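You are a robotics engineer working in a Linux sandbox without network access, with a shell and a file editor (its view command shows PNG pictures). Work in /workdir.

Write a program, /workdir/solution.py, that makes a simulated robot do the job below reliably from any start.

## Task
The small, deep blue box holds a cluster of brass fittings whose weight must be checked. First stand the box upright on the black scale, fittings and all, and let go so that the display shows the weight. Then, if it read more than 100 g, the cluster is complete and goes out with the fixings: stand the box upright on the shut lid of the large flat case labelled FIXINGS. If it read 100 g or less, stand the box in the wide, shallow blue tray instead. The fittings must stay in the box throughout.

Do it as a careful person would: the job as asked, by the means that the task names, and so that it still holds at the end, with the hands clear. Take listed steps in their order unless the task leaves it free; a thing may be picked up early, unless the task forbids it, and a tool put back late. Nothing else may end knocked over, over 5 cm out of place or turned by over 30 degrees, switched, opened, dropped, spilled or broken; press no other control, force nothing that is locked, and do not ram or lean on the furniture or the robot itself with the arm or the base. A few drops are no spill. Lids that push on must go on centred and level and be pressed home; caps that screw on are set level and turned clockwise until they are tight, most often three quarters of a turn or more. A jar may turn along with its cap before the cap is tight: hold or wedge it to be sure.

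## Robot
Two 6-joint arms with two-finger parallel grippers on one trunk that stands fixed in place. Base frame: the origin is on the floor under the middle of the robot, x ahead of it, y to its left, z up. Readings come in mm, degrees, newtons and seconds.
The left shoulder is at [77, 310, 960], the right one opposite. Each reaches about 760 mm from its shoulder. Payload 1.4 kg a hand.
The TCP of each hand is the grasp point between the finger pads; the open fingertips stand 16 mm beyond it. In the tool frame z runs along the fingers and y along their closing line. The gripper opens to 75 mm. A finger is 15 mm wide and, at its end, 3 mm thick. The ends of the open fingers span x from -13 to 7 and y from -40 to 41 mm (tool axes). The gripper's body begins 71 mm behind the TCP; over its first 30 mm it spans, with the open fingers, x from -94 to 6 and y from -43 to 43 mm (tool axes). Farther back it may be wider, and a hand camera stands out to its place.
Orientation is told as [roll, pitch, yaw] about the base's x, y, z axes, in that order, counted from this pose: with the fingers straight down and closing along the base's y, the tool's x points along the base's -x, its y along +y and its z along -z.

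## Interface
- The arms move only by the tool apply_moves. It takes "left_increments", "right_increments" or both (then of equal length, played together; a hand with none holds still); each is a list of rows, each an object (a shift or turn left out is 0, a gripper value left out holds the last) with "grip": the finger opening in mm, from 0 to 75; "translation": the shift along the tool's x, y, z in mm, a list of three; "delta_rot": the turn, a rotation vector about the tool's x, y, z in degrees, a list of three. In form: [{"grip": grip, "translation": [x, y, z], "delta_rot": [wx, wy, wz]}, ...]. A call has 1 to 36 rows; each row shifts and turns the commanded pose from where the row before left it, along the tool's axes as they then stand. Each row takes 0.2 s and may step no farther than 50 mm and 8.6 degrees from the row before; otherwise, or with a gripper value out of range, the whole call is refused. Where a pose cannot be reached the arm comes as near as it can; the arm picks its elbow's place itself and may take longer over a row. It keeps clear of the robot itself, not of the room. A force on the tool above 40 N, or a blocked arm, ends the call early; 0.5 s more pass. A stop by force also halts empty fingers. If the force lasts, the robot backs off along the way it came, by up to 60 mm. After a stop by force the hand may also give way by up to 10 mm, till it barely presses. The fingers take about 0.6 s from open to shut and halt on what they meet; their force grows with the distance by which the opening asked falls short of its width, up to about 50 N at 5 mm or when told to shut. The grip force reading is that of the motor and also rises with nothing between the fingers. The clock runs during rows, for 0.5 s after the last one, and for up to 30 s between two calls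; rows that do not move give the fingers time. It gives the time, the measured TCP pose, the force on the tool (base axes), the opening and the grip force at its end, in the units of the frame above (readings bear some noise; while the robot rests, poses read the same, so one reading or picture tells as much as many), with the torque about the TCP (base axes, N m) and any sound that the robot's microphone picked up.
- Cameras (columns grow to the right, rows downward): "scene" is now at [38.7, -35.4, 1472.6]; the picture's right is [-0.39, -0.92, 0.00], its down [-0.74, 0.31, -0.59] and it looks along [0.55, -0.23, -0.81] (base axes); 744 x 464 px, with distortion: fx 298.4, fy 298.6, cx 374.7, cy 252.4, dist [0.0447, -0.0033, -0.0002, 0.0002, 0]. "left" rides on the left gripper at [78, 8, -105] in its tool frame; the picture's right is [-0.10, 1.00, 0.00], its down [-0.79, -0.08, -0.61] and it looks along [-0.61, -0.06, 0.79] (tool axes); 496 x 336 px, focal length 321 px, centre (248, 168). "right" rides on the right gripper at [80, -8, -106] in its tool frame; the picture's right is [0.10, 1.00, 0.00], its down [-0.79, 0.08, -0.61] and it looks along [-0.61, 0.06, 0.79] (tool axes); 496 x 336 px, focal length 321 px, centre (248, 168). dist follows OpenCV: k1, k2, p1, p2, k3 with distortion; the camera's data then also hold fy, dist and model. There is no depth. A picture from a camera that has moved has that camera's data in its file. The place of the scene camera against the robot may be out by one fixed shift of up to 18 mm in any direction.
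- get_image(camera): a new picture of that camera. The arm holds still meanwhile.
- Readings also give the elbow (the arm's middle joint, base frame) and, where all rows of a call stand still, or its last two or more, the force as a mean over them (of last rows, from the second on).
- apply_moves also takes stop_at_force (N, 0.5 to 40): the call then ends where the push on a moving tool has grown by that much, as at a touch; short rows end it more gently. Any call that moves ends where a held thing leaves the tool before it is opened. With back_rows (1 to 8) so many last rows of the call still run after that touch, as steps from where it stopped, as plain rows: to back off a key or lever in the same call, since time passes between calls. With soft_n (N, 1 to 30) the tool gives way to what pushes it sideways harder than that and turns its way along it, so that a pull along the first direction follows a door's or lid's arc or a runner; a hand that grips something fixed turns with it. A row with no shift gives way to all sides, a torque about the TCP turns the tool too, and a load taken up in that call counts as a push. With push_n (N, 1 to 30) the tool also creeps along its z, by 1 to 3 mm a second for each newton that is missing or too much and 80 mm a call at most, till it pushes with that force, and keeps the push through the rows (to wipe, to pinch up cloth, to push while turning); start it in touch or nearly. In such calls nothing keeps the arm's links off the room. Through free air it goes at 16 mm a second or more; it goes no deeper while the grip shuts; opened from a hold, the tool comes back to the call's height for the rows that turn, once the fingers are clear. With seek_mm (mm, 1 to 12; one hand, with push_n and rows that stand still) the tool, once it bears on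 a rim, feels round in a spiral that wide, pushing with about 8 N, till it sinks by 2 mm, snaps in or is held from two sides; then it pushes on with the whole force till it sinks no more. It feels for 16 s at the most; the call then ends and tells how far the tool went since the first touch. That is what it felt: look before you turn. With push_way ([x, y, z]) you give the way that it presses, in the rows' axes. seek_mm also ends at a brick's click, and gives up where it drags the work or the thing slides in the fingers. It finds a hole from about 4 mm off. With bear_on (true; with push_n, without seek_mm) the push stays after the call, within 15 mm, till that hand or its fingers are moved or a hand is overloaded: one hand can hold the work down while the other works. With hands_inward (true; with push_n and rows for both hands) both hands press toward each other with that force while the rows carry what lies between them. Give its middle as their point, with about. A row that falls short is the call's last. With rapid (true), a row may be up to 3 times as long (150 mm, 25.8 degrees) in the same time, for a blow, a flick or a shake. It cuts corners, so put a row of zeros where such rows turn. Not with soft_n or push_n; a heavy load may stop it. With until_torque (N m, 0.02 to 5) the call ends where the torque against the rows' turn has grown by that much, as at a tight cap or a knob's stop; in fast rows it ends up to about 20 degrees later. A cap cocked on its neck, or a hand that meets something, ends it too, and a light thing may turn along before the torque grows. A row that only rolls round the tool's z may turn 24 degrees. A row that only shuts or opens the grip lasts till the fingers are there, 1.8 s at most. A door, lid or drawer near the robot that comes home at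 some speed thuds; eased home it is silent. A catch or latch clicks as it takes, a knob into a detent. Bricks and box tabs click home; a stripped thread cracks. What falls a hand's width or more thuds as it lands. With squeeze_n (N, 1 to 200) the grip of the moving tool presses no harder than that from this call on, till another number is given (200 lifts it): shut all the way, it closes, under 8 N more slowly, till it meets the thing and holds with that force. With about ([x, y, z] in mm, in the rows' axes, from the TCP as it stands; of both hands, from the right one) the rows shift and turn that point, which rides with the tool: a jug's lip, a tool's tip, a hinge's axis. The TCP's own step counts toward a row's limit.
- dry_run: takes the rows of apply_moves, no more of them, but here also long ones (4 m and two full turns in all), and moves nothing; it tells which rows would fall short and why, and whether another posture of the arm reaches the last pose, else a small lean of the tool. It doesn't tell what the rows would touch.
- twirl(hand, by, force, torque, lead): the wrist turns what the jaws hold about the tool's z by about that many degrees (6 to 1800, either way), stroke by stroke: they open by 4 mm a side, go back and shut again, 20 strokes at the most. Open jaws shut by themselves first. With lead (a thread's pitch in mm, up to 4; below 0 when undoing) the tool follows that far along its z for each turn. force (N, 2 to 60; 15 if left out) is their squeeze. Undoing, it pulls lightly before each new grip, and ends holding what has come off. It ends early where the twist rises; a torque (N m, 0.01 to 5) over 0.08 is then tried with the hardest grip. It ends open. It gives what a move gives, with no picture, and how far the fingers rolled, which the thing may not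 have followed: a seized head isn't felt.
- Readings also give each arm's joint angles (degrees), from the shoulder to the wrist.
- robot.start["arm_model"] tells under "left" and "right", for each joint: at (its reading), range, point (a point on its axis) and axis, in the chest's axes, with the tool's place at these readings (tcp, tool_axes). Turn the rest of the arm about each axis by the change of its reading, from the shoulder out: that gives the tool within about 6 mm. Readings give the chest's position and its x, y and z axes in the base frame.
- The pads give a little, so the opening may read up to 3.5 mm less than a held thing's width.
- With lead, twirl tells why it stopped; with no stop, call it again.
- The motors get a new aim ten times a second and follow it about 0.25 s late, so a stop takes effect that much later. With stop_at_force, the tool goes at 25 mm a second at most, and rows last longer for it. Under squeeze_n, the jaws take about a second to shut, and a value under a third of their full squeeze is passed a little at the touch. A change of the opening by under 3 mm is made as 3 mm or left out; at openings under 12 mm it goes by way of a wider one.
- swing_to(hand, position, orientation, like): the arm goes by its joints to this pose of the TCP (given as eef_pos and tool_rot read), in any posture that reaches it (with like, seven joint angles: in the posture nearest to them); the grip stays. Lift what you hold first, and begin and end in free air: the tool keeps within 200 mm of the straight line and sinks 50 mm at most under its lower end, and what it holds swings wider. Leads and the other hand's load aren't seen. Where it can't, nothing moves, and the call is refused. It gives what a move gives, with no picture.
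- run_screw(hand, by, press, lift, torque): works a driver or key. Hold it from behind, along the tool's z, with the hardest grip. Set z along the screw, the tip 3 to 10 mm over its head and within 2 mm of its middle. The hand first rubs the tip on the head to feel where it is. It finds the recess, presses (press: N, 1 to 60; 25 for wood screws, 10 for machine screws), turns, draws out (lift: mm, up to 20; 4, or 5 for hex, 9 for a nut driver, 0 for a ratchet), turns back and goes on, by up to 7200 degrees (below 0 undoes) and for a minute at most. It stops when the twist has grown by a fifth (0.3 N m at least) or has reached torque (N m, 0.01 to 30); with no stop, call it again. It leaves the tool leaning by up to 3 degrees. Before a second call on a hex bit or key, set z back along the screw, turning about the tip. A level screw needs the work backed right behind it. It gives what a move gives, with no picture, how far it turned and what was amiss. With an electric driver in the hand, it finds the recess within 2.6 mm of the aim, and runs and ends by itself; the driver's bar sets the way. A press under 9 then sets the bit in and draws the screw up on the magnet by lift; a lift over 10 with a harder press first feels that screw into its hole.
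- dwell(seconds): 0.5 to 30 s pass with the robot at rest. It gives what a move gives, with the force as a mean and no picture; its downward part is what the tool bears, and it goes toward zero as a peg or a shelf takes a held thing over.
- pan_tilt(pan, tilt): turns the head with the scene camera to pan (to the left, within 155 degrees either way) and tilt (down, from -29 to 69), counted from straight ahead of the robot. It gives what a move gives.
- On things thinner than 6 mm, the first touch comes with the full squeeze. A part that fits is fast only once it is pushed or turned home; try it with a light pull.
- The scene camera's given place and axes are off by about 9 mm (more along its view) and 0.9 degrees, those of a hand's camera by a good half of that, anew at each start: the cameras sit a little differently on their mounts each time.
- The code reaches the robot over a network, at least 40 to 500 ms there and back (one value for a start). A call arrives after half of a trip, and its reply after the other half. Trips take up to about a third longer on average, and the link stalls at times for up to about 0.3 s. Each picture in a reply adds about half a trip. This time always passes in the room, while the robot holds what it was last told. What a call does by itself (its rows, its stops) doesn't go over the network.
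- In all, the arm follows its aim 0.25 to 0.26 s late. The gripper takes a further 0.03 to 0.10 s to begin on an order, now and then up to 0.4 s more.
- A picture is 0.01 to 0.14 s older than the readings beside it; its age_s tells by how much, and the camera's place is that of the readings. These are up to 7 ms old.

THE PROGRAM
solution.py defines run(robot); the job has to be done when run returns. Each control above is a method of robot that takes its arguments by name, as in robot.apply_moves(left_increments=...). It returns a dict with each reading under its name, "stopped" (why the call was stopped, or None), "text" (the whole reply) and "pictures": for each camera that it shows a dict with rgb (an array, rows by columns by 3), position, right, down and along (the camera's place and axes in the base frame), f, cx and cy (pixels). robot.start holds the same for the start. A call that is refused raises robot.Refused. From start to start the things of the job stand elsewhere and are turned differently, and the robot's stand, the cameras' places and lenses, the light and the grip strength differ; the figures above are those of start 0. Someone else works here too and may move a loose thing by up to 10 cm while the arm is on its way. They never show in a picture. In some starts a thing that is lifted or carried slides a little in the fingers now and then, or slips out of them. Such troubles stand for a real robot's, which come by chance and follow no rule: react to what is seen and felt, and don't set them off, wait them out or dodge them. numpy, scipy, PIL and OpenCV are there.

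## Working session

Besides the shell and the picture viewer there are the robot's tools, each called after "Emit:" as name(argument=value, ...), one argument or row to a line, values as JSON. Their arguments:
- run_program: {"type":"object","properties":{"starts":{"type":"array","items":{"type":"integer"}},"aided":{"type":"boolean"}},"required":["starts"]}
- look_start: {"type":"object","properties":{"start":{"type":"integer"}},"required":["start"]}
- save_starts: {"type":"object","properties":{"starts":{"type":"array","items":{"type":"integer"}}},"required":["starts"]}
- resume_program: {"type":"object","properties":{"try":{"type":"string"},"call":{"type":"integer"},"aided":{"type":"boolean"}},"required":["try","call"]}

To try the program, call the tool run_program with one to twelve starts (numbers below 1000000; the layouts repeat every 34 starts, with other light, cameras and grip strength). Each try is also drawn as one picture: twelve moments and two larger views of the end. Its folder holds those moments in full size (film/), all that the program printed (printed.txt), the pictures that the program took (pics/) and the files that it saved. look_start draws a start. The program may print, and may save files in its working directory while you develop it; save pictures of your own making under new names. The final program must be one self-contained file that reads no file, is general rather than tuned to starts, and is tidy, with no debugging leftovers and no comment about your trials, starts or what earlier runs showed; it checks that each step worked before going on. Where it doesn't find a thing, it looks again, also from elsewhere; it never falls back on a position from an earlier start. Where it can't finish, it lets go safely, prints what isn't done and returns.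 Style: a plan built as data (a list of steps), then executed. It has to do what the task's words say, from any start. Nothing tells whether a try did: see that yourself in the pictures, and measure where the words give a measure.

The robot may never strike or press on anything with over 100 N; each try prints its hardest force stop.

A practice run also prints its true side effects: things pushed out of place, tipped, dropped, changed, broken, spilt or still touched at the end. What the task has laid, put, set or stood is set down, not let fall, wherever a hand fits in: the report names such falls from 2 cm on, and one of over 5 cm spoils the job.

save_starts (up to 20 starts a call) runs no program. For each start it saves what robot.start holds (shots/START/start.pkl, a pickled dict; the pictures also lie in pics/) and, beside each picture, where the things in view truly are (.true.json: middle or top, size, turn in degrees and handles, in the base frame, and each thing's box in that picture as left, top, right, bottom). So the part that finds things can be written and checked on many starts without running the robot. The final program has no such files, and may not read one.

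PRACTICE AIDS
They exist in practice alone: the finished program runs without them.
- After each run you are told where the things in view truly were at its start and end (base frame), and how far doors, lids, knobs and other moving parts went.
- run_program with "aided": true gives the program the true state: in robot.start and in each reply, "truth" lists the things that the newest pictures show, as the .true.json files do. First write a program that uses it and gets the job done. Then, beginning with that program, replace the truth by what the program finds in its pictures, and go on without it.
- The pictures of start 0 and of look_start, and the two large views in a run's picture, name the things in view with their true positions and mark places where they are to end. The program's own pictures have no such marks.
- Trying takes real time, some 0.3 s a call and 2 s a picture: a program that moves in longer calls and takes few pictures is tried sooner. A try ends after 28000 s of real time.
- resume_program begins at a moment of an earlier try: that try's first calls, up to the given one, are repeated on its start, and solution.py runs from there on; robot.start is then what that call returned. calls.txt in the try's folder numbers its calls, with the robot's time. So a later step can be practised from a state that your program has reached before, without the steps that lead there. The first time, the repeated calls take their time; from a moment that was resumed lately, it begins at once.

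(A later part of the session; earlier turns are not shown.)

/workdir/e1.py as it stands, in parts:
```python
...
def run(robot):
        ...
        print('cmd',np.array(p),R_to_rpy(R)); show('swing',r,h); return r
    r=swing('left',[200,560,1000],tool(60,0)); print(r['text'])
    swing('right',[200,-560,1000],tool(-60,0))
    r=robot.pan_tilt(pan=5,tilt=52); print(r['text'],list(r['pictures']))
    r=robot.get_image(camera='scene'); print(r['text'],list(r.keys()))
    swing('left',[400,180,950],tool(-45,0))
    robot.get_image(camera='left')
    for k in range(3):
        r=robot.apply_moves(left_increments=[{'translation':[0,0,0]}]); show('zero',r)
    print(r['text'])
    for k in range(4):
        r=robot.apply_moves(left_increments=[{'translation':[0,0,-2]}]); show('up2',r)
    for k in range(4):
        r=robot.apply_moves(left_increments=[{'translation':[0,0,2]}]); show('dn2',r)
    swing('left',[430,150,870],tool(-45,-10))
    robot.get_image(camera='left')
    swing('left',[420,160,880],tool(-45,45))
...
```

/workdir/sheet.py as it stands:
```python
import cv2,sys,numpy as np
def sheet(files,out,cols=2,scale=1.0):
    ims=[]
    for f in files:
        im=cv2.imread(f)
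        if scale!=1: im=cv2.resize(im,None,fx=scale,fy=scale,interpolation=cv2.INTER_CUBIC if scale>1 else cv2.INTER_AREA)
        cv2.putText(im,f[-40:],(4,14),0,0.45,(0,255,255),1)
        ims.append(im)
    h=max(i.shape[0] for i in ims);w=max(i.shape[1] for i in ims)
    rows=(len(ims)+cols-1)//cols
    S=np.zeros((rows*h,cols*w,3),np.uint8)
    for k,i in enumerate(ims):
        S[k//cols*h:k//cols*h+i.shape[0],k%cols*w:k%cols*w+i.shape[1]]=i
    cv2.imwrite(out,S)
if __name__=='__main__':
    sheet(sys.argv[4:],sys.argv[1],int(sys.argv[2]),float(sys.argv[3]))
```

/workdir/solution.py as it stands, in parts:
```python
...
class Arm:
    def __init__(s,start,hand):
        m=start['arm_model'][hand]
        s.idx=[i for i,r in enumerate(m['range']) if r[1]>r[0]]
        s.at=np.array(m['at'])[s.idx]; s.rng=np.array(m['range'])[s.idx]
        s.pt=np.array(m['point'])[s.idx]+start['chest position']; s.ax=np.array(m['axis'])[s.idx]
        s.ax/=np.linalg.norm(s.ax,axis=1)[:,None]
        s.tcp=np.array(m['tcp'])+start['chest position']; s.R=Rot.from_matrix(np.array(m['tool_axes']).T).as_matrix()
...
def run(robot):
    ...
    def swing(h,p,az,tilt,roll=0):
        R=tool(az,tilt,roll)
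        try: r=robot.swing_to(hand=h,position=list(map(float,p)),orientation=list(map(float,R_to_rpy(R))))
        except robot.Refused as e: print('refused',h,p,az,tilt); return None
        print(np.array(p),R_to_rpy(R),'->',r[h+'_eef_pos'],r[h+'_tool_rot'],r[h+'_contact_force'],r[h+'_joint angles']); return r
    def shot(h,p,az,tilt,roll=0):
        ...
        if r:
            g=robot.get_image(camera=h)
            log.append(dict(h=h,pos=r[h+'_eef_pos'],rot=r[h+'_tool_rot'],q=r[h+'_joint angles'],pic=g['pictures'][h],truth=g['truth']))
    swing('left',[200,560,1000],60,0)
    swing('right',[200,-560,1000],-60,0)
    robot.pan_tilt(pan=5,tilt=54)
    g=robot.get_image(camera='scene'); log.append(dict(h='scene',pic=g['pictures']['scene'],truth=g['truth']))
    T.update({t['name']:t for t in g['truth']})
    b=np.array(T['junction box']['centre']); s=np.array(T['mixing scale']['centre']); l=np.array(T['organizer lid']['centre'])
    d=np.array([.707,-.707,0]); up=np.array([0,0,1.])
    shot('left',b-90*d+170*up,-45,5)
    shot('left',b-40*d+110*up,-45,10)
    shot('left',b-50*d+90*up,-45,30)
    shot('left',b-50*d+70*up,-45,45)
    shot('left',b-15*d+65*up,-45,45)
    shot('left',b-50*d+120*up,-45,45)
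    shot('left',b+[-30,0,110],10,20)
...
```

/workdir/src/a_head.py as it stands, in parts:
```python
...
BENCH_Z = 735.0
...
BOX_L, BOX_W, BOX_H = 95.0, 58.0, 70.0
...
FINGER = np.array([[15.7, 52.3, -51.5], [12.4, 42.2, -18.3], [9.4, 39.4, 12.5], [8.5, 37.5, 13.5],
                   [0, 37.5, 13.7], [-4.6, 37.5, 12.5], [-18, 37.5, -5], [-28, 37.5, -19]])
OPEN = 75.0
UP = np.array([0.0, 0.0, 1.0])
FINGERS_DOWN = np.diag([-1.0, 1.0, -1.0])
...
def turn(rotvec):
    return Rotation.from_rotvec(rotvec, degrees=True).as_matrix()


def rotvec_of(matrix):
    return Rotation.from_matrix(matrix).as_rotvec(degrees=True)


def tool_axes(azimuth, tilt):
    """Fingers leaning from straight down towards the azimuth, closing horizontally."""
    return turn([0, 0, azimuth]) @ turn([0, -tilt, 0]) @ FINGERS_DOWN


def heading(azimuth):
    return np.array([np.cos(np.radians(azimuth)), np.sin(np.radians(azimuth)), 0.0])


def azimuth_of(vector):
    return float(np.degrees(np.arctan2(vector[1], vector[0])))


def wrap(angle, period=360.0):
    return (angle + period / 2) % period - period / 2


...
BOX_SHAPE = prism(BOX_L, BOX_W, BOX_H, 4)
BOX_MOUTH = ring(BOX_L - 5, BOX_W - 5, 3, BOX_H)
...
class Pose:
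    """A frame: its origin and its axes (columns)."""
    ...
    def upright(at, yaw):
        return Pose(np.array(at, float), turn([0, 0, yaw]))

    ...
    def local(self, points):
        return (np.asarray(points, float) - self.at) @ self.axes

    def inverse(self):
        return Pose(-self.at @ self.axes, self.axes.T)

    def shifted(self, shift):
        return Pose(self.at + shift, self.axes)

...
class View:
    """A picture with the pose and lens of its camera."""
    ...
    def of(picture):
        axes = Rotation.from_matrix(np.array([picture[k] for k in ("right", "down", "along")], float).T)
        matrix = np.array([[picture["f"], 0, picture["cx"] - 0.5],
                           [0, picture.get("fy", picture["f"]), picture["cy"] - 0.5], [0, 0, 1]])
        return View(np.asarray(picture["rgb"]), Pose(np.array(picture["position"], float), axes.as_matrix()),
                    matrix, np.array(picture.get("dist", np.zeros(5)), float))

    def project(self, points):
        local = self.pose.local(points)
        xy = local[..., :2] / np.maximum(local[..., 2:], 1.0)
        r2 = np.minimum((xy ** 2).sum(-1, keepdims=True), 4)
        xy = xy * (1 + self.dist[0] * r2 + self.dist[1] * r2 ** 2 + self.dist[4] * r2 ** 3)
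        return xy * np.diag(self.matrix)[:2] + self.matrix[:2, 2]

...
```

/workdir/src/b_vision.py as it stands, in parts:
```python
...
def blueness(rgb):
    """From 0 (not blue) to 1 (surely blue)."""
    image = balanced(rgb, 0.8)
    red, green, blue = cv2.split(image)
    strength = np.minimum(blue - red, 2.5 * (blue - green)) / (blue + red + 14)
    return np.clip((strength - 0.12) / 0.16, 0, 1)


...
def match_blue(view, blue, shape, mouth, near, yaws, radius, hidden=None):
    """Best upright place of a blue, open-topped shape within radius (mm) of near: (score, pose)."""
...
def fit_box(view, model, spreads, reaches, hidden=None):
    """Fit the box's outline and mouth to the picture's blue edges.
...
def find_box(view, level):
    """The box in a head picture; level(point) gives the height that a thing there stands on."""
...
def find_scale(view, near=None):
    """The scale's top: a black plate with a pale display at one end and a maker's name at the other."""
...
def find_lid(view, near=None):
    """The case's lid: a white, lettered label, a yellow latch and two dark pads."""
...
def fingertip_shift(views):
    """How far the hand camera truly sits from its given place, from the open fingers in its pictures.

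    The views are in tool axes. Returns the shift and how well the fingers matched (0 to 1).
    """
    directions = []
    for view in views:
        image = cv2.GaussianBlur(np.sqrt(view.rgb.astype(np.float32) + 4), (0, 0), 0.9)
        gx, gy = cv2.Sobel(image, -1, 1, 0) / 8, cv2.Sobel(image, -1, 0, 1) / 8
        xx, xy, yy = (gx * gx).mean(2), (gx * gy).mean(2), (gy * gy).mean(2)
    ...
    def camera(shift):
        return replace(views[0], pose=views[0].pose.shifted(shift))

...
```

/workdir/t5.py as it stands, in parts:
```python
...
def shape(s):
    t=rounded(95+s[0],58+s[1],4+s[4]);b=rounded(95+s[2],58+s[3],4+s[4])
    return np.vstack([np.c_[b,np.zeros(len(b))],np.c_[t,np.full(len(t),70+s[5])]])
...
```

```bash
cd /workdir; cat > src/d_arm.py <<'E'

# ---------------------------------------------------------------- the arm

class Kinematics:
    """One arm's joints, for telling which poses it reaches."""

    def __init__(self, start, side):
        model = start["arm_model"][side]
        used = [low < high for low, high in model["range"]]
        chest = Pose(np.array(start["chest position"], float), np.array(start["chest axes"], float).T)
        self.zero, self.range = np.array(model["at"])[used], np.array(model["range"])[used]
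        self.points = chest.place(np.array(model["point"])[used])
        self.axes = np.array(model["axis"])[used] @ chest.axes.T
        self.axes /= np.linalg.norm(self.axes, axis=1, keepdims=True)
        self.tool = chest @ Pose(np.array(model["tcp"]), Rotation.from_matrix(np.array(model["tool_axes"]).T).as_matrix())
        self.base = self.points[0]
        self.range = self.range + [3, -3]
        self.range[2, 0] = 30  # the elbow stays a little bent

    def forward(self, angles):
        frame, points, axes = Pose(np.zeros(3), np.eye(3)), [], []
        for rotation, point, axis in zip(turn(self.axes * (angles - self.zero)[:, None]), self.points, self.axes):
            points.append(frame.place(point))
            axes.append(frame.axes @ axis)
            frame = frame @ Pose(point - rotation @ point, rotation)
        return frame @ self.tool, np.array(points), np.array(axes)

    def reaches(self, pose):
        angles = np.array([azimuth_of(pose.at - self.base) * self.axes[0, 2], 45, 75, 35, 90, 0])
        for _ in range(25):
            tool, points, axes = self.forward(angles)
            error = np.r_[pose.at - tool.at, 200 * np.radians(rotvec_of(pose.axes @ tool.axes.T))]
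            if np.linalg.norm(error) < 0.7:
                return True
            jacobian = np.vstack([np.cross(axes, tool.at - points).T, 200 * axes.T])
            step = np.linalg.solve(jacobian.T @ jacobian + 50 * np.eye(6), jacobian.T @ error)
            angles = np.clip(angles + np.degrees(step) * min(1, 0.5 / np.abs(step).max()), *self.range.T)
        return False


class Hand:
    """One arm with its gripper and camera. Its poses are corrected by what its camera has shown."""

    def __init__(self, robot, side):
        self.robot, self.side = robot, side
        self.kinematics = Kinematics(robot.start, side)
        self.reply = robot.start
        self.lean = np.eye(3)  # true tool axes in the axes that are read
        self.lean_spread = 3.5
        self.camera_shift = np.zeros(3)

    def reading(self, name):
        return self.reply[f"{self.side}_{name}"]

    @property
    def read_pose(self):
        axes = Rotation.from_euler("xyz", self.reading("tool_rot"), degrees=True).as_matrix() @ FINGERS_DOWN
        return Pose(np.array(self.reading("eef_pos"), float), axes)

    @property
    def pose(self):
        return Pose(self.read_pose.at, self.read_pose.axes @ self.lean)

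    def as_read(self, pose):
        return Pose(pose.at, pose.axes @ self.lean.T)

    def reaches(self, pose):
        return self.kinematics.reaches(self.as_read(pose))

    def bearing(self, point):
        return azimuth_of(point - self.kinematics.base)

    def send(self, rows, **options):
        """Play the rows; True if nothing stopped them."""
        for first in range(0, len(rows), 36):
            self.reply = self.robot.apply_moves(**{f"{self.side}_increments": rows[first:first + 36]}, **options)
            if self.reply["stopped"]:
                return False
        return True

    def glide(self, *waypoints, speed=200.0, **options):
        """Straight moves through the waypoints, easing in and out; speed in mm a second."""
        rows, here = [], self.read_pose
        for waypoint in map(self.as_read, waypoints):
            origin, shift, spin = here, waypoint.at - here.at, rotvec_of(waypoint.axes @ here.axes.T)
            count = int(1.5 * max(np.linalg.norm(shift) / (0.2 * speed), np.linalg.norm(spin) / 8)) + 1
            for t in np.arange(1, count + 1) / count:
                part = t * t * (3 - 2 * t)
                there = Pose(origin.at + part * shift, turn(part * spin) @ origin.axes)
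                rows.append({"translation": here.local(there.at).tolist(),
                             "delta_rot": rotvec_of(here.axes.T @ there.axes).tolist()})
                here = there
        return self.send(rows, **options)

    def settle(self, pose, tolerance):
        """Take up what the soft joints fell short by."""
        for _ in range(3):
            if np.linalg.norm(pose.at - self.pose.at) < tolerance or not self.glide(pose):
                break

    def grip(self, opening):
        self.send([{"grip": opening}, {}])

    def picture(self):
        """A new picture, with the camera's pose in tool axes."""
        self.reply = self.robot.dwell(seconds=0.5)
        view = View.of(self.robot.get_image(camera=self.side)["pictures"][self.side])
        return replace(view, pose=(self.read_pose.inverse() @ view.pose).shifted(self.camera_shift))

    def hidden(self, view):
        """The part of a picture (in tool axes) that the gripper covers."""
        size = view.rgb.shape[:2]
        mask = np.zeros(size, np.uint8)
        finger = np.vstack([FINGER, [17, 60, -66], [-45, 37.5, -45]]) - [0, (OPEN - self.reading("grip_width")) / 2, 0]
        for side in (-1, 1):
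            outline = view.project(finger[[-2, *range(len(FINGER)), -1]] * [1, side, 1])
            cv2.fillPoly(mask, [np.round(outline).astype(np.int32)], 1)
        mask[int(0.78 * size[0]):] = 1
        return cv2.dilate(mask, np.ones((7, 7), np.uint8))

E
cat > src/z_dev.py <<'E'


import pickle as _pickle
_run = run
class _Proxy:
    def __init__(s, r): s._r = r; s.start = r.start; s.Refused = r.Refused; s.log = [('start', {}, r.start)]
    def __getattr__(s, n):
        f = getattr(s._r, n)
        def g(**k):
            out = f(**k); s.log.append((n, k, out)); return out
        return g
def run(robot):
    import builtins, io
    p = _Proxy(robot); buf = io.StringIO()
    globals()['dbg'] = lambda *a: builtins.print(len(p.log) - 1, *a, file=buf)
    np.set_printoptions(precision=1, suppress=True, linewidth=170)
    try: _run(p)
    finally:
        _pickle.dump(p.log, open('log.pkl', 'wb')); open('dbg.txt', 'w').write(buf.getvalue())
E
cat > e3.py <<'E'
def see_box(hand,guess,radius,yaw_spread):
    own=hand.picture(); tool=hand.pose; hidden=hand.hidden(own)
    view=replace(own,pose=tool@own.pose)
    pose=guess
    if radius:
        blue=blueness(view.rgb)
        for r in (radius,15):
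            score,pose=match_blue(view,blue,BOX_SHAPE,BOX_MOUTH,pose.at,guess.yaw+np.arange(-90,90,5),r,hidden)
        dbg('coarse',score,pose.at,pose.yaw)
    dy=wrap(guess.yaw-pose.yaw,180)
    def world(x): return Pose.upright(pose.at+x[:3],pose.yaw+dy+x[3])
    def model(x): return Pose(tool.at,tool.axes@turn(x[4:])).inverse()@world(x)
    x,share=fit_box(own,model,np.array([20,20,5,yaw_spread]+[hand.lean_spread]*3,float),(14,7,3,3),hidden)
    hand.lean=hand.lean@turn(x[4:]); hand.lean_spread=1.5
    dbg('box',world(x).at,round(world(x).yaw,1),'share',round(share,2),'lean',rotvec_of(hand.lean))
    return world(x)
def in_hand(hand,held):
    own=hand.picture()
    def model(x): return Pose(x[:3],turn(x[3:]))@held
    x,share=fit_box(own,model,np.array([6,2,6,2,6,2.]),(20,10,4,3),hand.hidden(own))
    dbg('inhand',x,round(share,2),'width',hand.reading('grip_width'),'box world',(hand.pose@model(x)).at,rotvec_of((hand.pose@model(x)).axes))
    return model(x)
def run(robot):
    L,R=Hand(robot,'left'),Hand(robot,'right')
    def truth(r,n='junction box'): return [(t['centre'],t.get('yaw'),t.get('tilt')) for t in r.get('truth',[]) if t['name']==n]
    def head():
        r=robot.get_image(camera='scene'); dbg('truth',truth(r)); return View.of(r['pictures']['scene'])
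    v0=L.picture()
    R.glide(Pose(np.array([200,-560,1000.]),tool_axes(-60,0)),speed=240)
    L.glide(Pose(np.array([260,500,1000.]),tool_axes(40,0)),speed=240)
    robot.pan_tilt(pan=5,tilt=54)
    L.camera_shift,q=fingertip_shift([v0,L.picture()]); dbg('shift',L.camera_shift,q)
    v=head(); hb=find_box(v,lambda p:BENCH_Z); sc=find_scale(v); lid=find_lid(v)
    def pick(box,tilt,off):
        az=L.bearing(box.at); az+=wrap(box.yaw-az,180); box=Pose.upright(box.at,az)
        for back in range(30,200,10):
            A=Pose(box.at+UP*(BOX_H+85)-back*heading(az),tool_axes(az,15))
            if L.reaches(A): break
        L.glide(A); box=see_box(L,box,130,2.5)
        for k in range(2):
            G=Pose(box.place([-off,0,BOX_H-15]),tool_axes(box.yaw,tilt))
            H=G.shifted(UP*45); dbg('reach',L.reaches(G),L.reaches(H))
            L.glide(H,speed=120); L.settle(H,2); box=see_box(L,box,0,1.5)
        G=Pose(box.place([-off,0,BOX_H-15]),tool_axes(box.yaw,tilt))
        L.glide(G,speed=60); dbg('at',L.pose.at-G.at,L.reading('contact_force'))
        held=in_hand(L,L.pose.inverse()@box)
        L.grip(0); dbg('grip',L.reading('grip_width'),L.reading('grasp_force'))
        held=in_hand(L,held)
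        L.glide(L.pose.shifted(UP*45),speed=80); held=in_hand(L,held); head()
        return box,held
    def place(goal,held,clear):
        T=goal@held.inverse(); dbg('reach',L.reaches(T),L.reaches(T.shifted(UP*clear)))
        up=Pose(np.r_[L.pose.at[:2],T.at[2]+clear],L.pose.axes)
        L.glide(up,T.shifted(UP*clear),speed=120); held=in_hand(L,held); head()
        T=goal@held.inverse()
        for dz in (12,9,6,3,0,-3,-6,-9,-12):
            L.send([{'translation':(L.read_pose.axes.T@(-UP*(3 if dz<12 else L.pose.at[2]-T.at[2]-12))).tolist()},{},{}])
            dbg('land',dz,L.pose.at-T.at,L.reading('mean force'),truth(L.reply))
        in_hand(L,held); head()
        L.grip(OPEN); dbg('open',L.pose.at-T.at)
        L.glide(L.pose.shifted(UP*70),speed=80)
    box,held=pick(hb,45,0); d=box.at-hb.at; dbg('delta',d)
    az=L.bearing(sc.at); goal=Pose.upright(sc.at+d-15*heading(az),az)
    place(goal,held,25)
    base=L.kinematics.base
    for da,yaw,r,z in ((0,0,500,930),(-18,35,480,930),(18,-35,480,930)):
        L.glide(Pose(np.r_[(base+r*heading(az+da))[:2],z],tool_axes(az+yaw,15))); L.picture()
    head()
    box,held=pick(goal,62,5)
    tgt=lid.place([0,-30,0])+d; az=L.bearing(tgt)
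    for back in range(0,200,4):
        goal=Pose.upright(tgt-back*heading(az),az)
        if L.reaches((goal@held.inverse()).shifted(UP*25)): break
    dbg('goal',goal.at,lid.local(goal.at-d))
    place(goal,held,25)
    L.glide(Pose(np.array([400,300,1000.]),tool_axes(0,15))); head()
E
cat src/a_head.py src/b_vision.py src/d_arm.py e3.py src/z_dev.py > solution.py
```

```text
(no output)
```

Emit:
run_program(
  starts=[0],
  aided=true,
)

```text
start 0: the program ran to its end; ended at 134 s after 97 calls; force stops 0; side effects: none; picture: runs/006_start0/film.png
truly, at the start (base frame, mm): junction box middle [480.0, 99.0, 770.0], turned 135.0 degrees; mixing scale middle [669.0, 151.0, 744.0], turned 120.0 degrees; organizer lid middle [539.0, -297.0, 799.0], turned to -0.0 degrees (shut 0.0, open 110.0); abrasive disc middle [272.0, -138.0, 766.0], turned 135.0 degrees; organizer latch middle [368.0, -227.0, 794.0], turned to -0.0 degrees (shut 0.0, open 70.0); abrasive disc carton middle [255.0, -163.0, 750.0], turned -135.0 degrees; masking tape roll middle [364.0, -46.0, 759.0], turned 135.0 degrees; corner bracket middle [463.0, -265.0, 759.0], turned 149.0 degrees; wire nut middle [407.0, -322.0, 751.0], turned -177.0 degrees; corner bracket middle [506.0, -223.0, 759.0], turned 164.0 degrees; driver bit middle [562.0, -166.0, 742.0], turned 135.0 degrees; brass tee middle [492.0, 86.0, 746.0], turned 135.0 degrees; screw organizer middle [539.0, -298.0, 766.0], turned -135.0 degrees; brass elbow middle [460.0, 117.0, 746.0], turned 135.0 degrees; driver bit middle [604.0, -123.0, 742.0], turned 135.0 degrees; wire nut middle [520.0, -435.0, 751.0], turned 140.0 degrees
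truly, at the end (base frame, mm): junction box middle [522.0, -269.0, 845.0], turned 130.0 degrees; mixing scale middle [669.0, 151.0, 744.0], turned 120.0 degrees; organizer lid middle [539.0, -297.0, 799.0], turned to -0.0 degrees (shut 0.0, open 110.0); wire nut middle [407.0, -322.0, 751.0], turned -177.0 degrees; masking tape roll middle [364.0, -46.0, 759.0], turned 135.0 degrees; organizer latch middle [368.0, -227.0, 794.0], turned to -0.0 degrees (shut 0.0, open 70.0)
truly, parts that move: organizer lid turns from 0 (shut) to 110 (open) degrees: -0 at the start, -0 to -0 on the way, -0 at the end; organizer latch turns from 0 (shut) to 70 (open) degrees: -0 at the start, -0 to -0 on the way, -0 at the end; mixing scale tare button slides from 0 (shut) to 2 (open) mm: -0 at the start, -0 to -0 on the way, -0 at the end
```

```bash
cd /workdir; cat runs/006_start0/dbg.txt; python3 sheet.py v/a.png 4 0.75 $(ls runs/006_start0/pics/*left.png | tail -n +4)
```

```text
7 shift [ 10.3   0.5 -12.8] 0.9116154757098385
8 truth [([480.0, 99.0, 770.0], 135.0, 0)]
11 coarse 0.41321590542793274 [487.1  97.  735. ] -50.190732753876894
11 box [484.4  96.1 734.5] -47.7 share 1.0 lean [ 1.  -0.3 -5.3]
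11 reach True True
15 box [486.8  97.1 733.8] -47.2 share 0.88 lean [ 2.2  0.4 -5.9]
15 reach True True
19 box [486.5  97.5 733.8] -47.1 share 0.88 lean [ 2.6  0.3 -6.2]
20 at [4.5 1.2 8.4] [-1.0, -0.8, 2.2]
22 inhand [-0.5 -1.5  0.1  0.  -0.1  0.1] 0.96 width 74.9 box world [485.7  96.1 733.9] [ -0.   -0.1 -47.2]
23 grip 57.4 50.0
25 inhand [ 0.3  3.6 -0.1  1.2  0.1  1.2] 0.94 width 57.4 box world [487.8  98.9 733.8] [ -0.   -0.  -48.9]
28 inhand [ 0.1  0.2  0.2 -0.6 -0.  -0.4] 0.91 width 57.4 box world [475. 105. 761.] [  0.    2.9 -48.2]
29 truth [([472.0, 108.0, 797.0], 136.0, 3)]
29 delta [-7.7  9.3 -1.2]
29 reach True True
32 inhand [ 0.   1.  -0.9 -0.5 -0.1 -0.9] 0.93 width 57.4 box world [658.1 151.2 793. ] [ -0.5  -1.3 -14.1]
33 truth [([655.0, 152.0, 827.0], 169.0, 1)]
34 land 12 [ 1.7 -2.8 16.6] [0.84, -0.88, 1.29] [([657.0, 152.0, 803.0], 169.0, 1)]
35 land 9 [ 1.  -1.9 11.3] [-1.67, -0.33, 0.77] [([656.0, 152.0, 797.0], 169.0, 1)]
36 land 6 [ 1.2 -1.9  8.1] [-2.33, 0.17, 0.72] [([656.0, 153.0, 794.0], 169.0, 1)]
37 land 3 [ 1.6 -2.   5.9] [-1.32, 0.1, 0.94] [([657.0, 153.0, 792.0], 169.0, 1)]
38 land 0 [ 2.4 -1.7  4.1] [-2.72, 0.55, 0.8] [([658.0, 153.0, 790.0], 169.0, 1)]
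39 land -3 [ 3.4 -2.   2.8] [-0.72, 0.25, 1.51] [([659.0, 153.0, 789.0], 169.0, 1)]
40 land -6 [ 4.9 -2.3  3.1] [-1.61, 0.07, 1.84] [([660.0, 152.0, 789.0], 169.0, 1)]
41 land -9 [ 6.2 -2.6  3. ] [-4.92, 1.01, 2.21] [([662.0, 152.0, 790.0], 169.0, 2)]
42 land -12 [ 8.1 -3.3  3.3] [-4.16, 1.01, 3.64] [([664.0, 152.0, 790.0], 169.0, 2)]
44 inhand [ 0.1  0.2  0.2 -0.2  0.3 -0.3] 0.92 width 57.4 box world [667.7 150.  754.9] [ -0.7  -2.7 -13.5]
45 truth [([664.0, 152.0, 790.0], 169.0, 2)]
46 open [ 8.3 -3.4 -0.1]
57 truth [([665.0, 151.0, 788.0], 170.0, 0)]
60 coarse 0.7137083411216736 [665.4 144.7 751.8] -9.392402757804447
60 box [666.4 145.1 753.1] -13.0 share 0.99 lean [ 1.7 -0.1 -5.4]
60 reach True True
64 box [666.3 149.5 752.7] -12.4 share 0.95 lean [ 3.   0.9 -6.6]
64 reach True True
67 box [665.9 148.8 752.8] -12.6 share 0.87 lean [ 2.8  1.  -6.6]
68 at [-1.5  2.1 -0.5] [-1.7, 0.3, 2.7]
70 inhand [-0.   1.6  3.   0.1  4.  -0.2] 0.87 width 74.9 box world [665.  150.4 751.2] [  0.2   4.  -12.6]
71 grip 57.4 50.1
73 inhand [-1.7  0.1 -1.4 -0.5 -4.2 -0.1] 0.83 width 57.4 box world [668.5 149.6 753.9] [ -0.1  -0.2 -12.2]
76 inhand [ 0.6  0.5 -0.1 -0.3  0.2 -0.3] 0.86 width 57.4 box world [653.8 153.7 764.3] [  0.6   4.1 -11.8]
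77 truth [([653.0, 154.0, 797.0], 169.0, 4)]
77 goal [ 512.8 -271.5  803.8] [ -1.4 -41.9   0. ]
77 reach True True
80 inhand [ 5.  -0.3  1.7  0.   0.9 -0.2] 0.54 width 57.4 box world [ 519.  -264.4  838.8] [  1.7  -1.  -51.1]
81 truth [([514.0, -258.0, 860.0], 130.0, 3)]
82 land 12 [ 4.5  3.6 21.1] [-3.29, 3.86, 1.17] [([515.0, -260.0, 847.0], 130.0, 3)]
83 land 9 [ 4.9  3.3 21.1] [-6.14, 8.02, 1.04] [([515.0, -260.0, 847.0], 130.0, 3)]
84 land 6 [ 4.8  2.6 20.9] [0.99, -1.27, 1.62] [([516.0, -261.0, 847.0], 130.0, 3)]
85 land 3 [ 5.7  1.9 21.2] [-1.92, 3.11, 2.33] [([516.0, -262.0, 847.0], 130.0, 3)]
86 land 0 [ 6.1  0.6 21.3] [-2.59, 3.72, 2.63] [([517.0, -263.0, 848.0], 130.0, 3)]
87 land -3 [ 6.6 -0.5 21.6] [-3.12, 4.46, 2.96] [([518.0, -265.0, 848.0], 130.0, 3)]
88 land -6 [ 7.8 -1.5 21.5] [-4.56, 5.77, 2.9] [([519.0, -266.0, 849.0], 130.0, 4)]
89 land -9 [ 8.  -2.3 21.6] [-0.86, 1.61, 3.41] [([520.0, -267.0, 849.0], 130.0, 4)]
90 land -12 [ 8.9 -2.7 21.9] [-4.94, 6.42, 3.8] [([520.0, -268.0, 849.0], 130.0, 4)]
92 inhand [ 4.  -0.4  1.8  0.5 -0.8  0.1] 0.96 width 57.4 box world [ 525.9 -277.1  822.2] [ -0.5  -5.  -51.6]
93 truth [([520.0, -268.0, 849.0], 130.0, 4)]
94 open [ 7.8 -1.2  5.1]
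97 truth [([522.0, -269.0, 845.0], 130.0, 0)]
```

View /workdir/v/a.png

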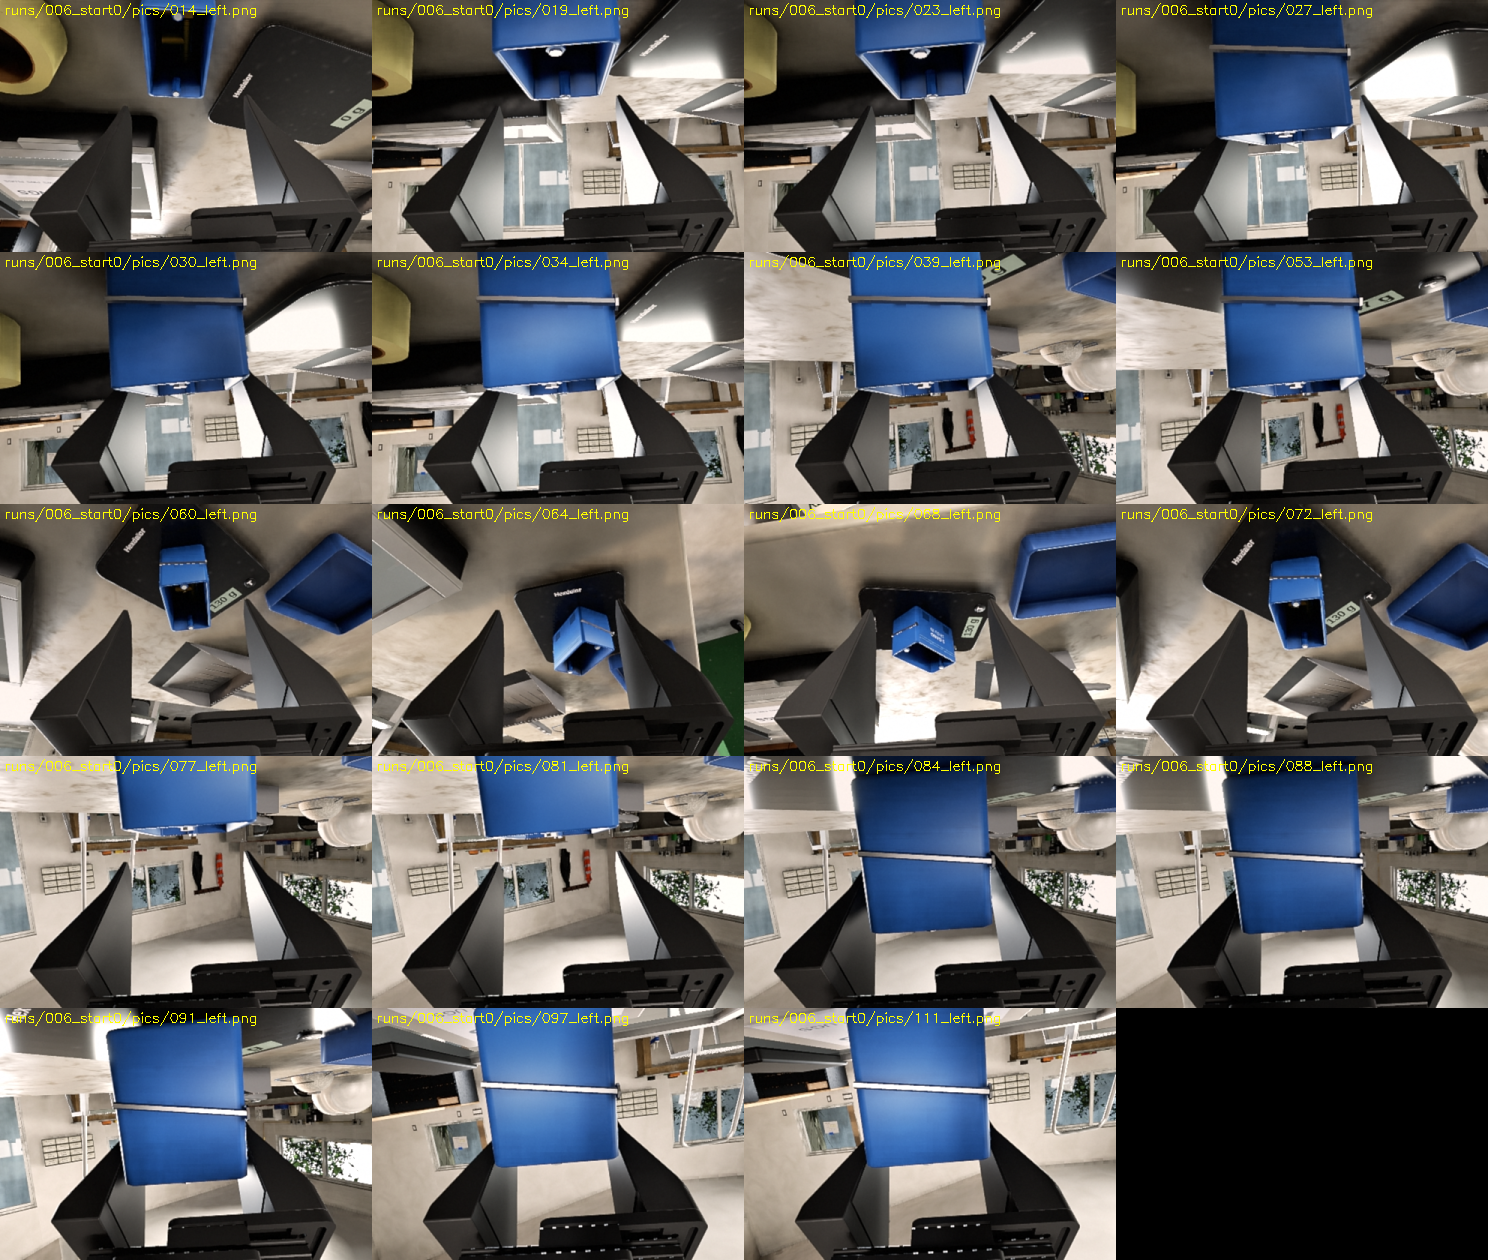

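```bash
cd /workdir; cat > lag.py <<'E'
import pickle,sys
exec(open('src/a_head.py').read())
np.set_printoptions(precision=1,suppress=True,linewidth=170)
log=pickle.load(open(sys.argv[1]+'/log.pkl','rb'))
def rp(r): return Pose(np.array(r['left_eef_pos']),Rotation.from_euler('xyz',r['left_tool_rot'],degrees=True).as_matrix()@FINGERS_DOWN)
C=rp(log[0][2])
for i,(n,k,r) in enumerate(log):
    if 'left_increments' in k:
        c0=C.at.copy()
        for row in k['left_increments']: C=C@Pose(np.array(row.get('translation',[0,0,0.])),turn(row.get('delta_rot',[0,0,0])))
        m=rp(r); print(i,len(k['left_increments']),'move',C.at-c0,'lag',m.at-C.at,'rot',rotvec_of(m.axes@C.axes.T),'w',r['left_grip_width'],'F',r['left_contact_force'],'q4',r['left_joint angles'][3],r['stopped'] or '')
    elif n=='dwell': print(i,'      dwell lag',rp(r).at-C.at)
E
python3 lag.py runs/006_start0 | grep -v -E '^(3[5-9]|4[01]|8[3-9]) '
```

```text
1       dwell lag [0. 0. 0.]
4 8 move [ -6.2  43.9 -18.6] lag [-1.6 -3.   0.6] rot [-0.1  0.2 -0.4] w 74.9 F [-2.5, -3.2, -1.7] q4 87.2 
6       dwell lag [-1.6 -2.8  0.7]
9 18 move [ 217.7 -386.3 -110.1] lag [-0.9  2.7  1.3] rot [ 0.  -0.3  0.4] w 74.9 F [-5.5, 2.0, -0.6] q4 72.3 
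10       dwell lag [-0.9  2.6  1.4]
12 6 move [  7.3 -20.3 -56.8] lag [-3.7  0.  -5.5] rot [0.5 0.8 0.2] w 74.9 F [5.4, -3.8, -1.9] q4 114.2 
13 1 move [3.1 2.7 6.9] lag [-4.1 -1.  -6.1] rot [0.6 0.7 0.3] w 74.9 F [5.3, -3.1, -1.8] q4 114.7 
14       dwell lag [-4.1 -0.9 -6.2]
16 1 move [ 2.9  1.9 -0.1] lag [-2.9 -2.7 -3.9] rot [ 0.1  0.8 -0.2] w 74.9 F [3.0, -2.2, -0.7] q4 115.0 
17 1 move [-1.3  1.8 -2.3] lag [-2.8 -3.5 -4.4] rot [-0.3  0.6 -0.5] w 74.9 F [3.7, -1.2, -0.5] q4 115.8 
18       dwell lag [-2.9 -3.4 -4.4]
20 6 move [  0.1   1.2 -44.5] lag [ 1.2 -2.4  4. ] rot [-0.3 -0.4 -0. ] w 74.9 F [-1.0, -0.8, 2.2] q4 117.7 
21       dwell lag [ 1.1 -2.4  3.9]
23 2 move [0. 0. 0.] lag [ 0.9 -2.4  3.9] rot [-0.3 -0.4 -0. ] w 57.4 F [-1.4, -0.1, 1.2] q4 117.7 
24       dwell lag [ 1.  -2.4  3.9]
26 5 move [ 0.3 -0.3 45. ] lag [ -9.5   2.1 -13.8] rot [ 0.8  2.3 -0.1] w 57.4 F [4.5, -1.0, -5.6] q4 116.3 
27       dwell lag [ -9.4   2.5 -13.9]
30 14 move [177.5  52.8  22.6] lag [-8.  -1.9 -4.5] rot [ 0.5  1.1 -0.7] w 57.4 F [4.1, -1.6, -1.1] q4 67.5 
31       dwell lag [-8.  -1.5 -4.9]
34 3 move [  0.6  -0.2 -29.2] lag [-7.1 -1.6 -0.3] rot [ 0.4  0.9 -0.7] w 57.4 F [0.4, -0.7, 0.4] q4 69.3 
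42 3 move [ 0. -0. -3.] lag [-1.1 -1.9 10.4] rot [ 0.1 -0.5 -0.5] w 57.4 F [-5.3, 1.2, 3.3] q4 69.4 
43       dwell lag [-1.  -1.9 10.4]
46 2 move [0. 0. 0.] lag [-0.9 -2.   7. ] rot [ 0.1 -0.2 -0.4] w 74.9 F [-6.3, 1.8, 2.1] q4 69.1 
47 7 move [ 0.3  0.1 70. ] lag [ -3.7  -1.8 -13.8] rot [ 0.4  1.2 -0.4] w 74.9 F [0.6, -0.5, -2.3] q4 63.9 
48 6 move [-122.6   24.    63.4] lag [0.7 0.8 3.3] rot [ 0.  -0.4  0.1] w 74.9 F [4.2, -0.7, 0.9] q4 35.1 
49       dwell lag [0.7 1.  3.2]
51 7 move [ -82.2 -135.2  -13.6] lag [ 1.6 -0.6  4.8] rot [-0.8 -0.5 -0.3] w 74.9 F [-1.1, 2.1, 0.4] q4 35.6 
52       dwell lag [ 1.6 -0.7  4.7]
54 14 move [ 71.6 289.3   1.3] lag [-0.4 -1.7  2.8] rot [ 0.3 -0.5 -0.2] w 74.9 F [-2.9, -1.2, -1.3] q4 56.1 
55       dwell lag [-0.4 -1.7  2.7]
58 7 move [  24.6 -150.5  -24. ] lag [-0.4  1.4  5.3] rot [-0.3 -0.3 -0.4] w 74.9 F [-13.7, 4.4, -2.8] q4 31.8 
59       dwell lag [-0.   1.3  5.6]
61 9 move [101.  -34.8 -58.1] lag [ 0.8 -0.3  8.7] rot [-0.1 -0.7 -0.1] w 74.9 F [2.9, -0.5, 1.3] q4 87.6 
62 1 move [-0.7  0.4 -2.2] lag [ 1.2 -0.7  9. ] rot [-0.1 -0.8 -0.1] w 74.9 F [-2.3, 0.7, 1.6] q4 87.7 
63       dwell lag [ 1.2 -0.6  8.9]
65 1 move [-0.4  4.6 -0.6] lag [ 1.7 -1.7  8.2] rot [-0.4 -0.5  0.1] w 74.9 F [3.6, -0.3, 1.2] q4 88.7 
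66       dwell lag [ 1.7 -1.7  8. ]
68 6 move [ -1.4   0.9 -43.9] lag [ 0.6 -0.   7.5] rot [-0.5 -0.6  0.2] w 74.9 F [-1.7, 0.3, 2.7] q4 90.9 
69       dwell lag [ 0.5 -0.1  7.6]
71 2 move [0. 0. 0.] lag [ 0.4 -0.4  7.5] rot [-0.4 -0.7  0.1] w 57.4 F [-1.4, 1.2, 2.5] q4 90.9 
72       dwell lag [ 0.4 -0.4  7.5]
74 5 move [ 0.5 -0.3 45. ] lag [-10.6   2.3 -26.1] rot [0.7 3.3 0.1] w 57.4 F [-0.6, 0.3, -4.6] q4 90.7 
75       dwell lag [-10.5   2.3 -26. ]
78 32 move [-146.4 -417.9   61. ] lag [-0.8  6.7 -8. ] rot [1.3 1.  0.5] w 57.4 F [-5.8, 6.1, -1.8] q4 33.6 
79       dwell lag [-0.9  6.7 -7.9]
82 3 move [  0.4  -0.5 -22.9] lag [-1.3  4.9  1.2] rot [0.5 0.5 0.5] w 57.4 F [-4.0, 5.0, 0.0] q4 36.9 
90 3 move [-0.   0.1 -3. ] lag [ 3.1 -1.5 26. ] rot [-1.7 -1.1  0.4] w 57.4 F [-3.6, 4.7, 3.7] q4 36.9 
91       dwell lag [ 3.2 -1.5 26. ]
94 2 move [0. 0. 0.] lag [ 2.  -0.   9.2] rot [-0.6 -0.3  0.4] w 74.9 F [-2.5, 2.2, 0.4] q4 36.9 
95 7 move [ 0.4 -0.8 70. ] lag [ 2.7 -0.8 18.2] rot [-1.7 -1.2  0.2] w 74.9 F [-3.0, 3.2, 0.7] q4 16.6 
96 22 move [-112.7  566.7   72.3] lag [-0.9 -0.  -0.1] rot [-0.3 -0.5  0.1] w 74.9 F [-3.5, -0.3, -2.2] q4 87.8 
```

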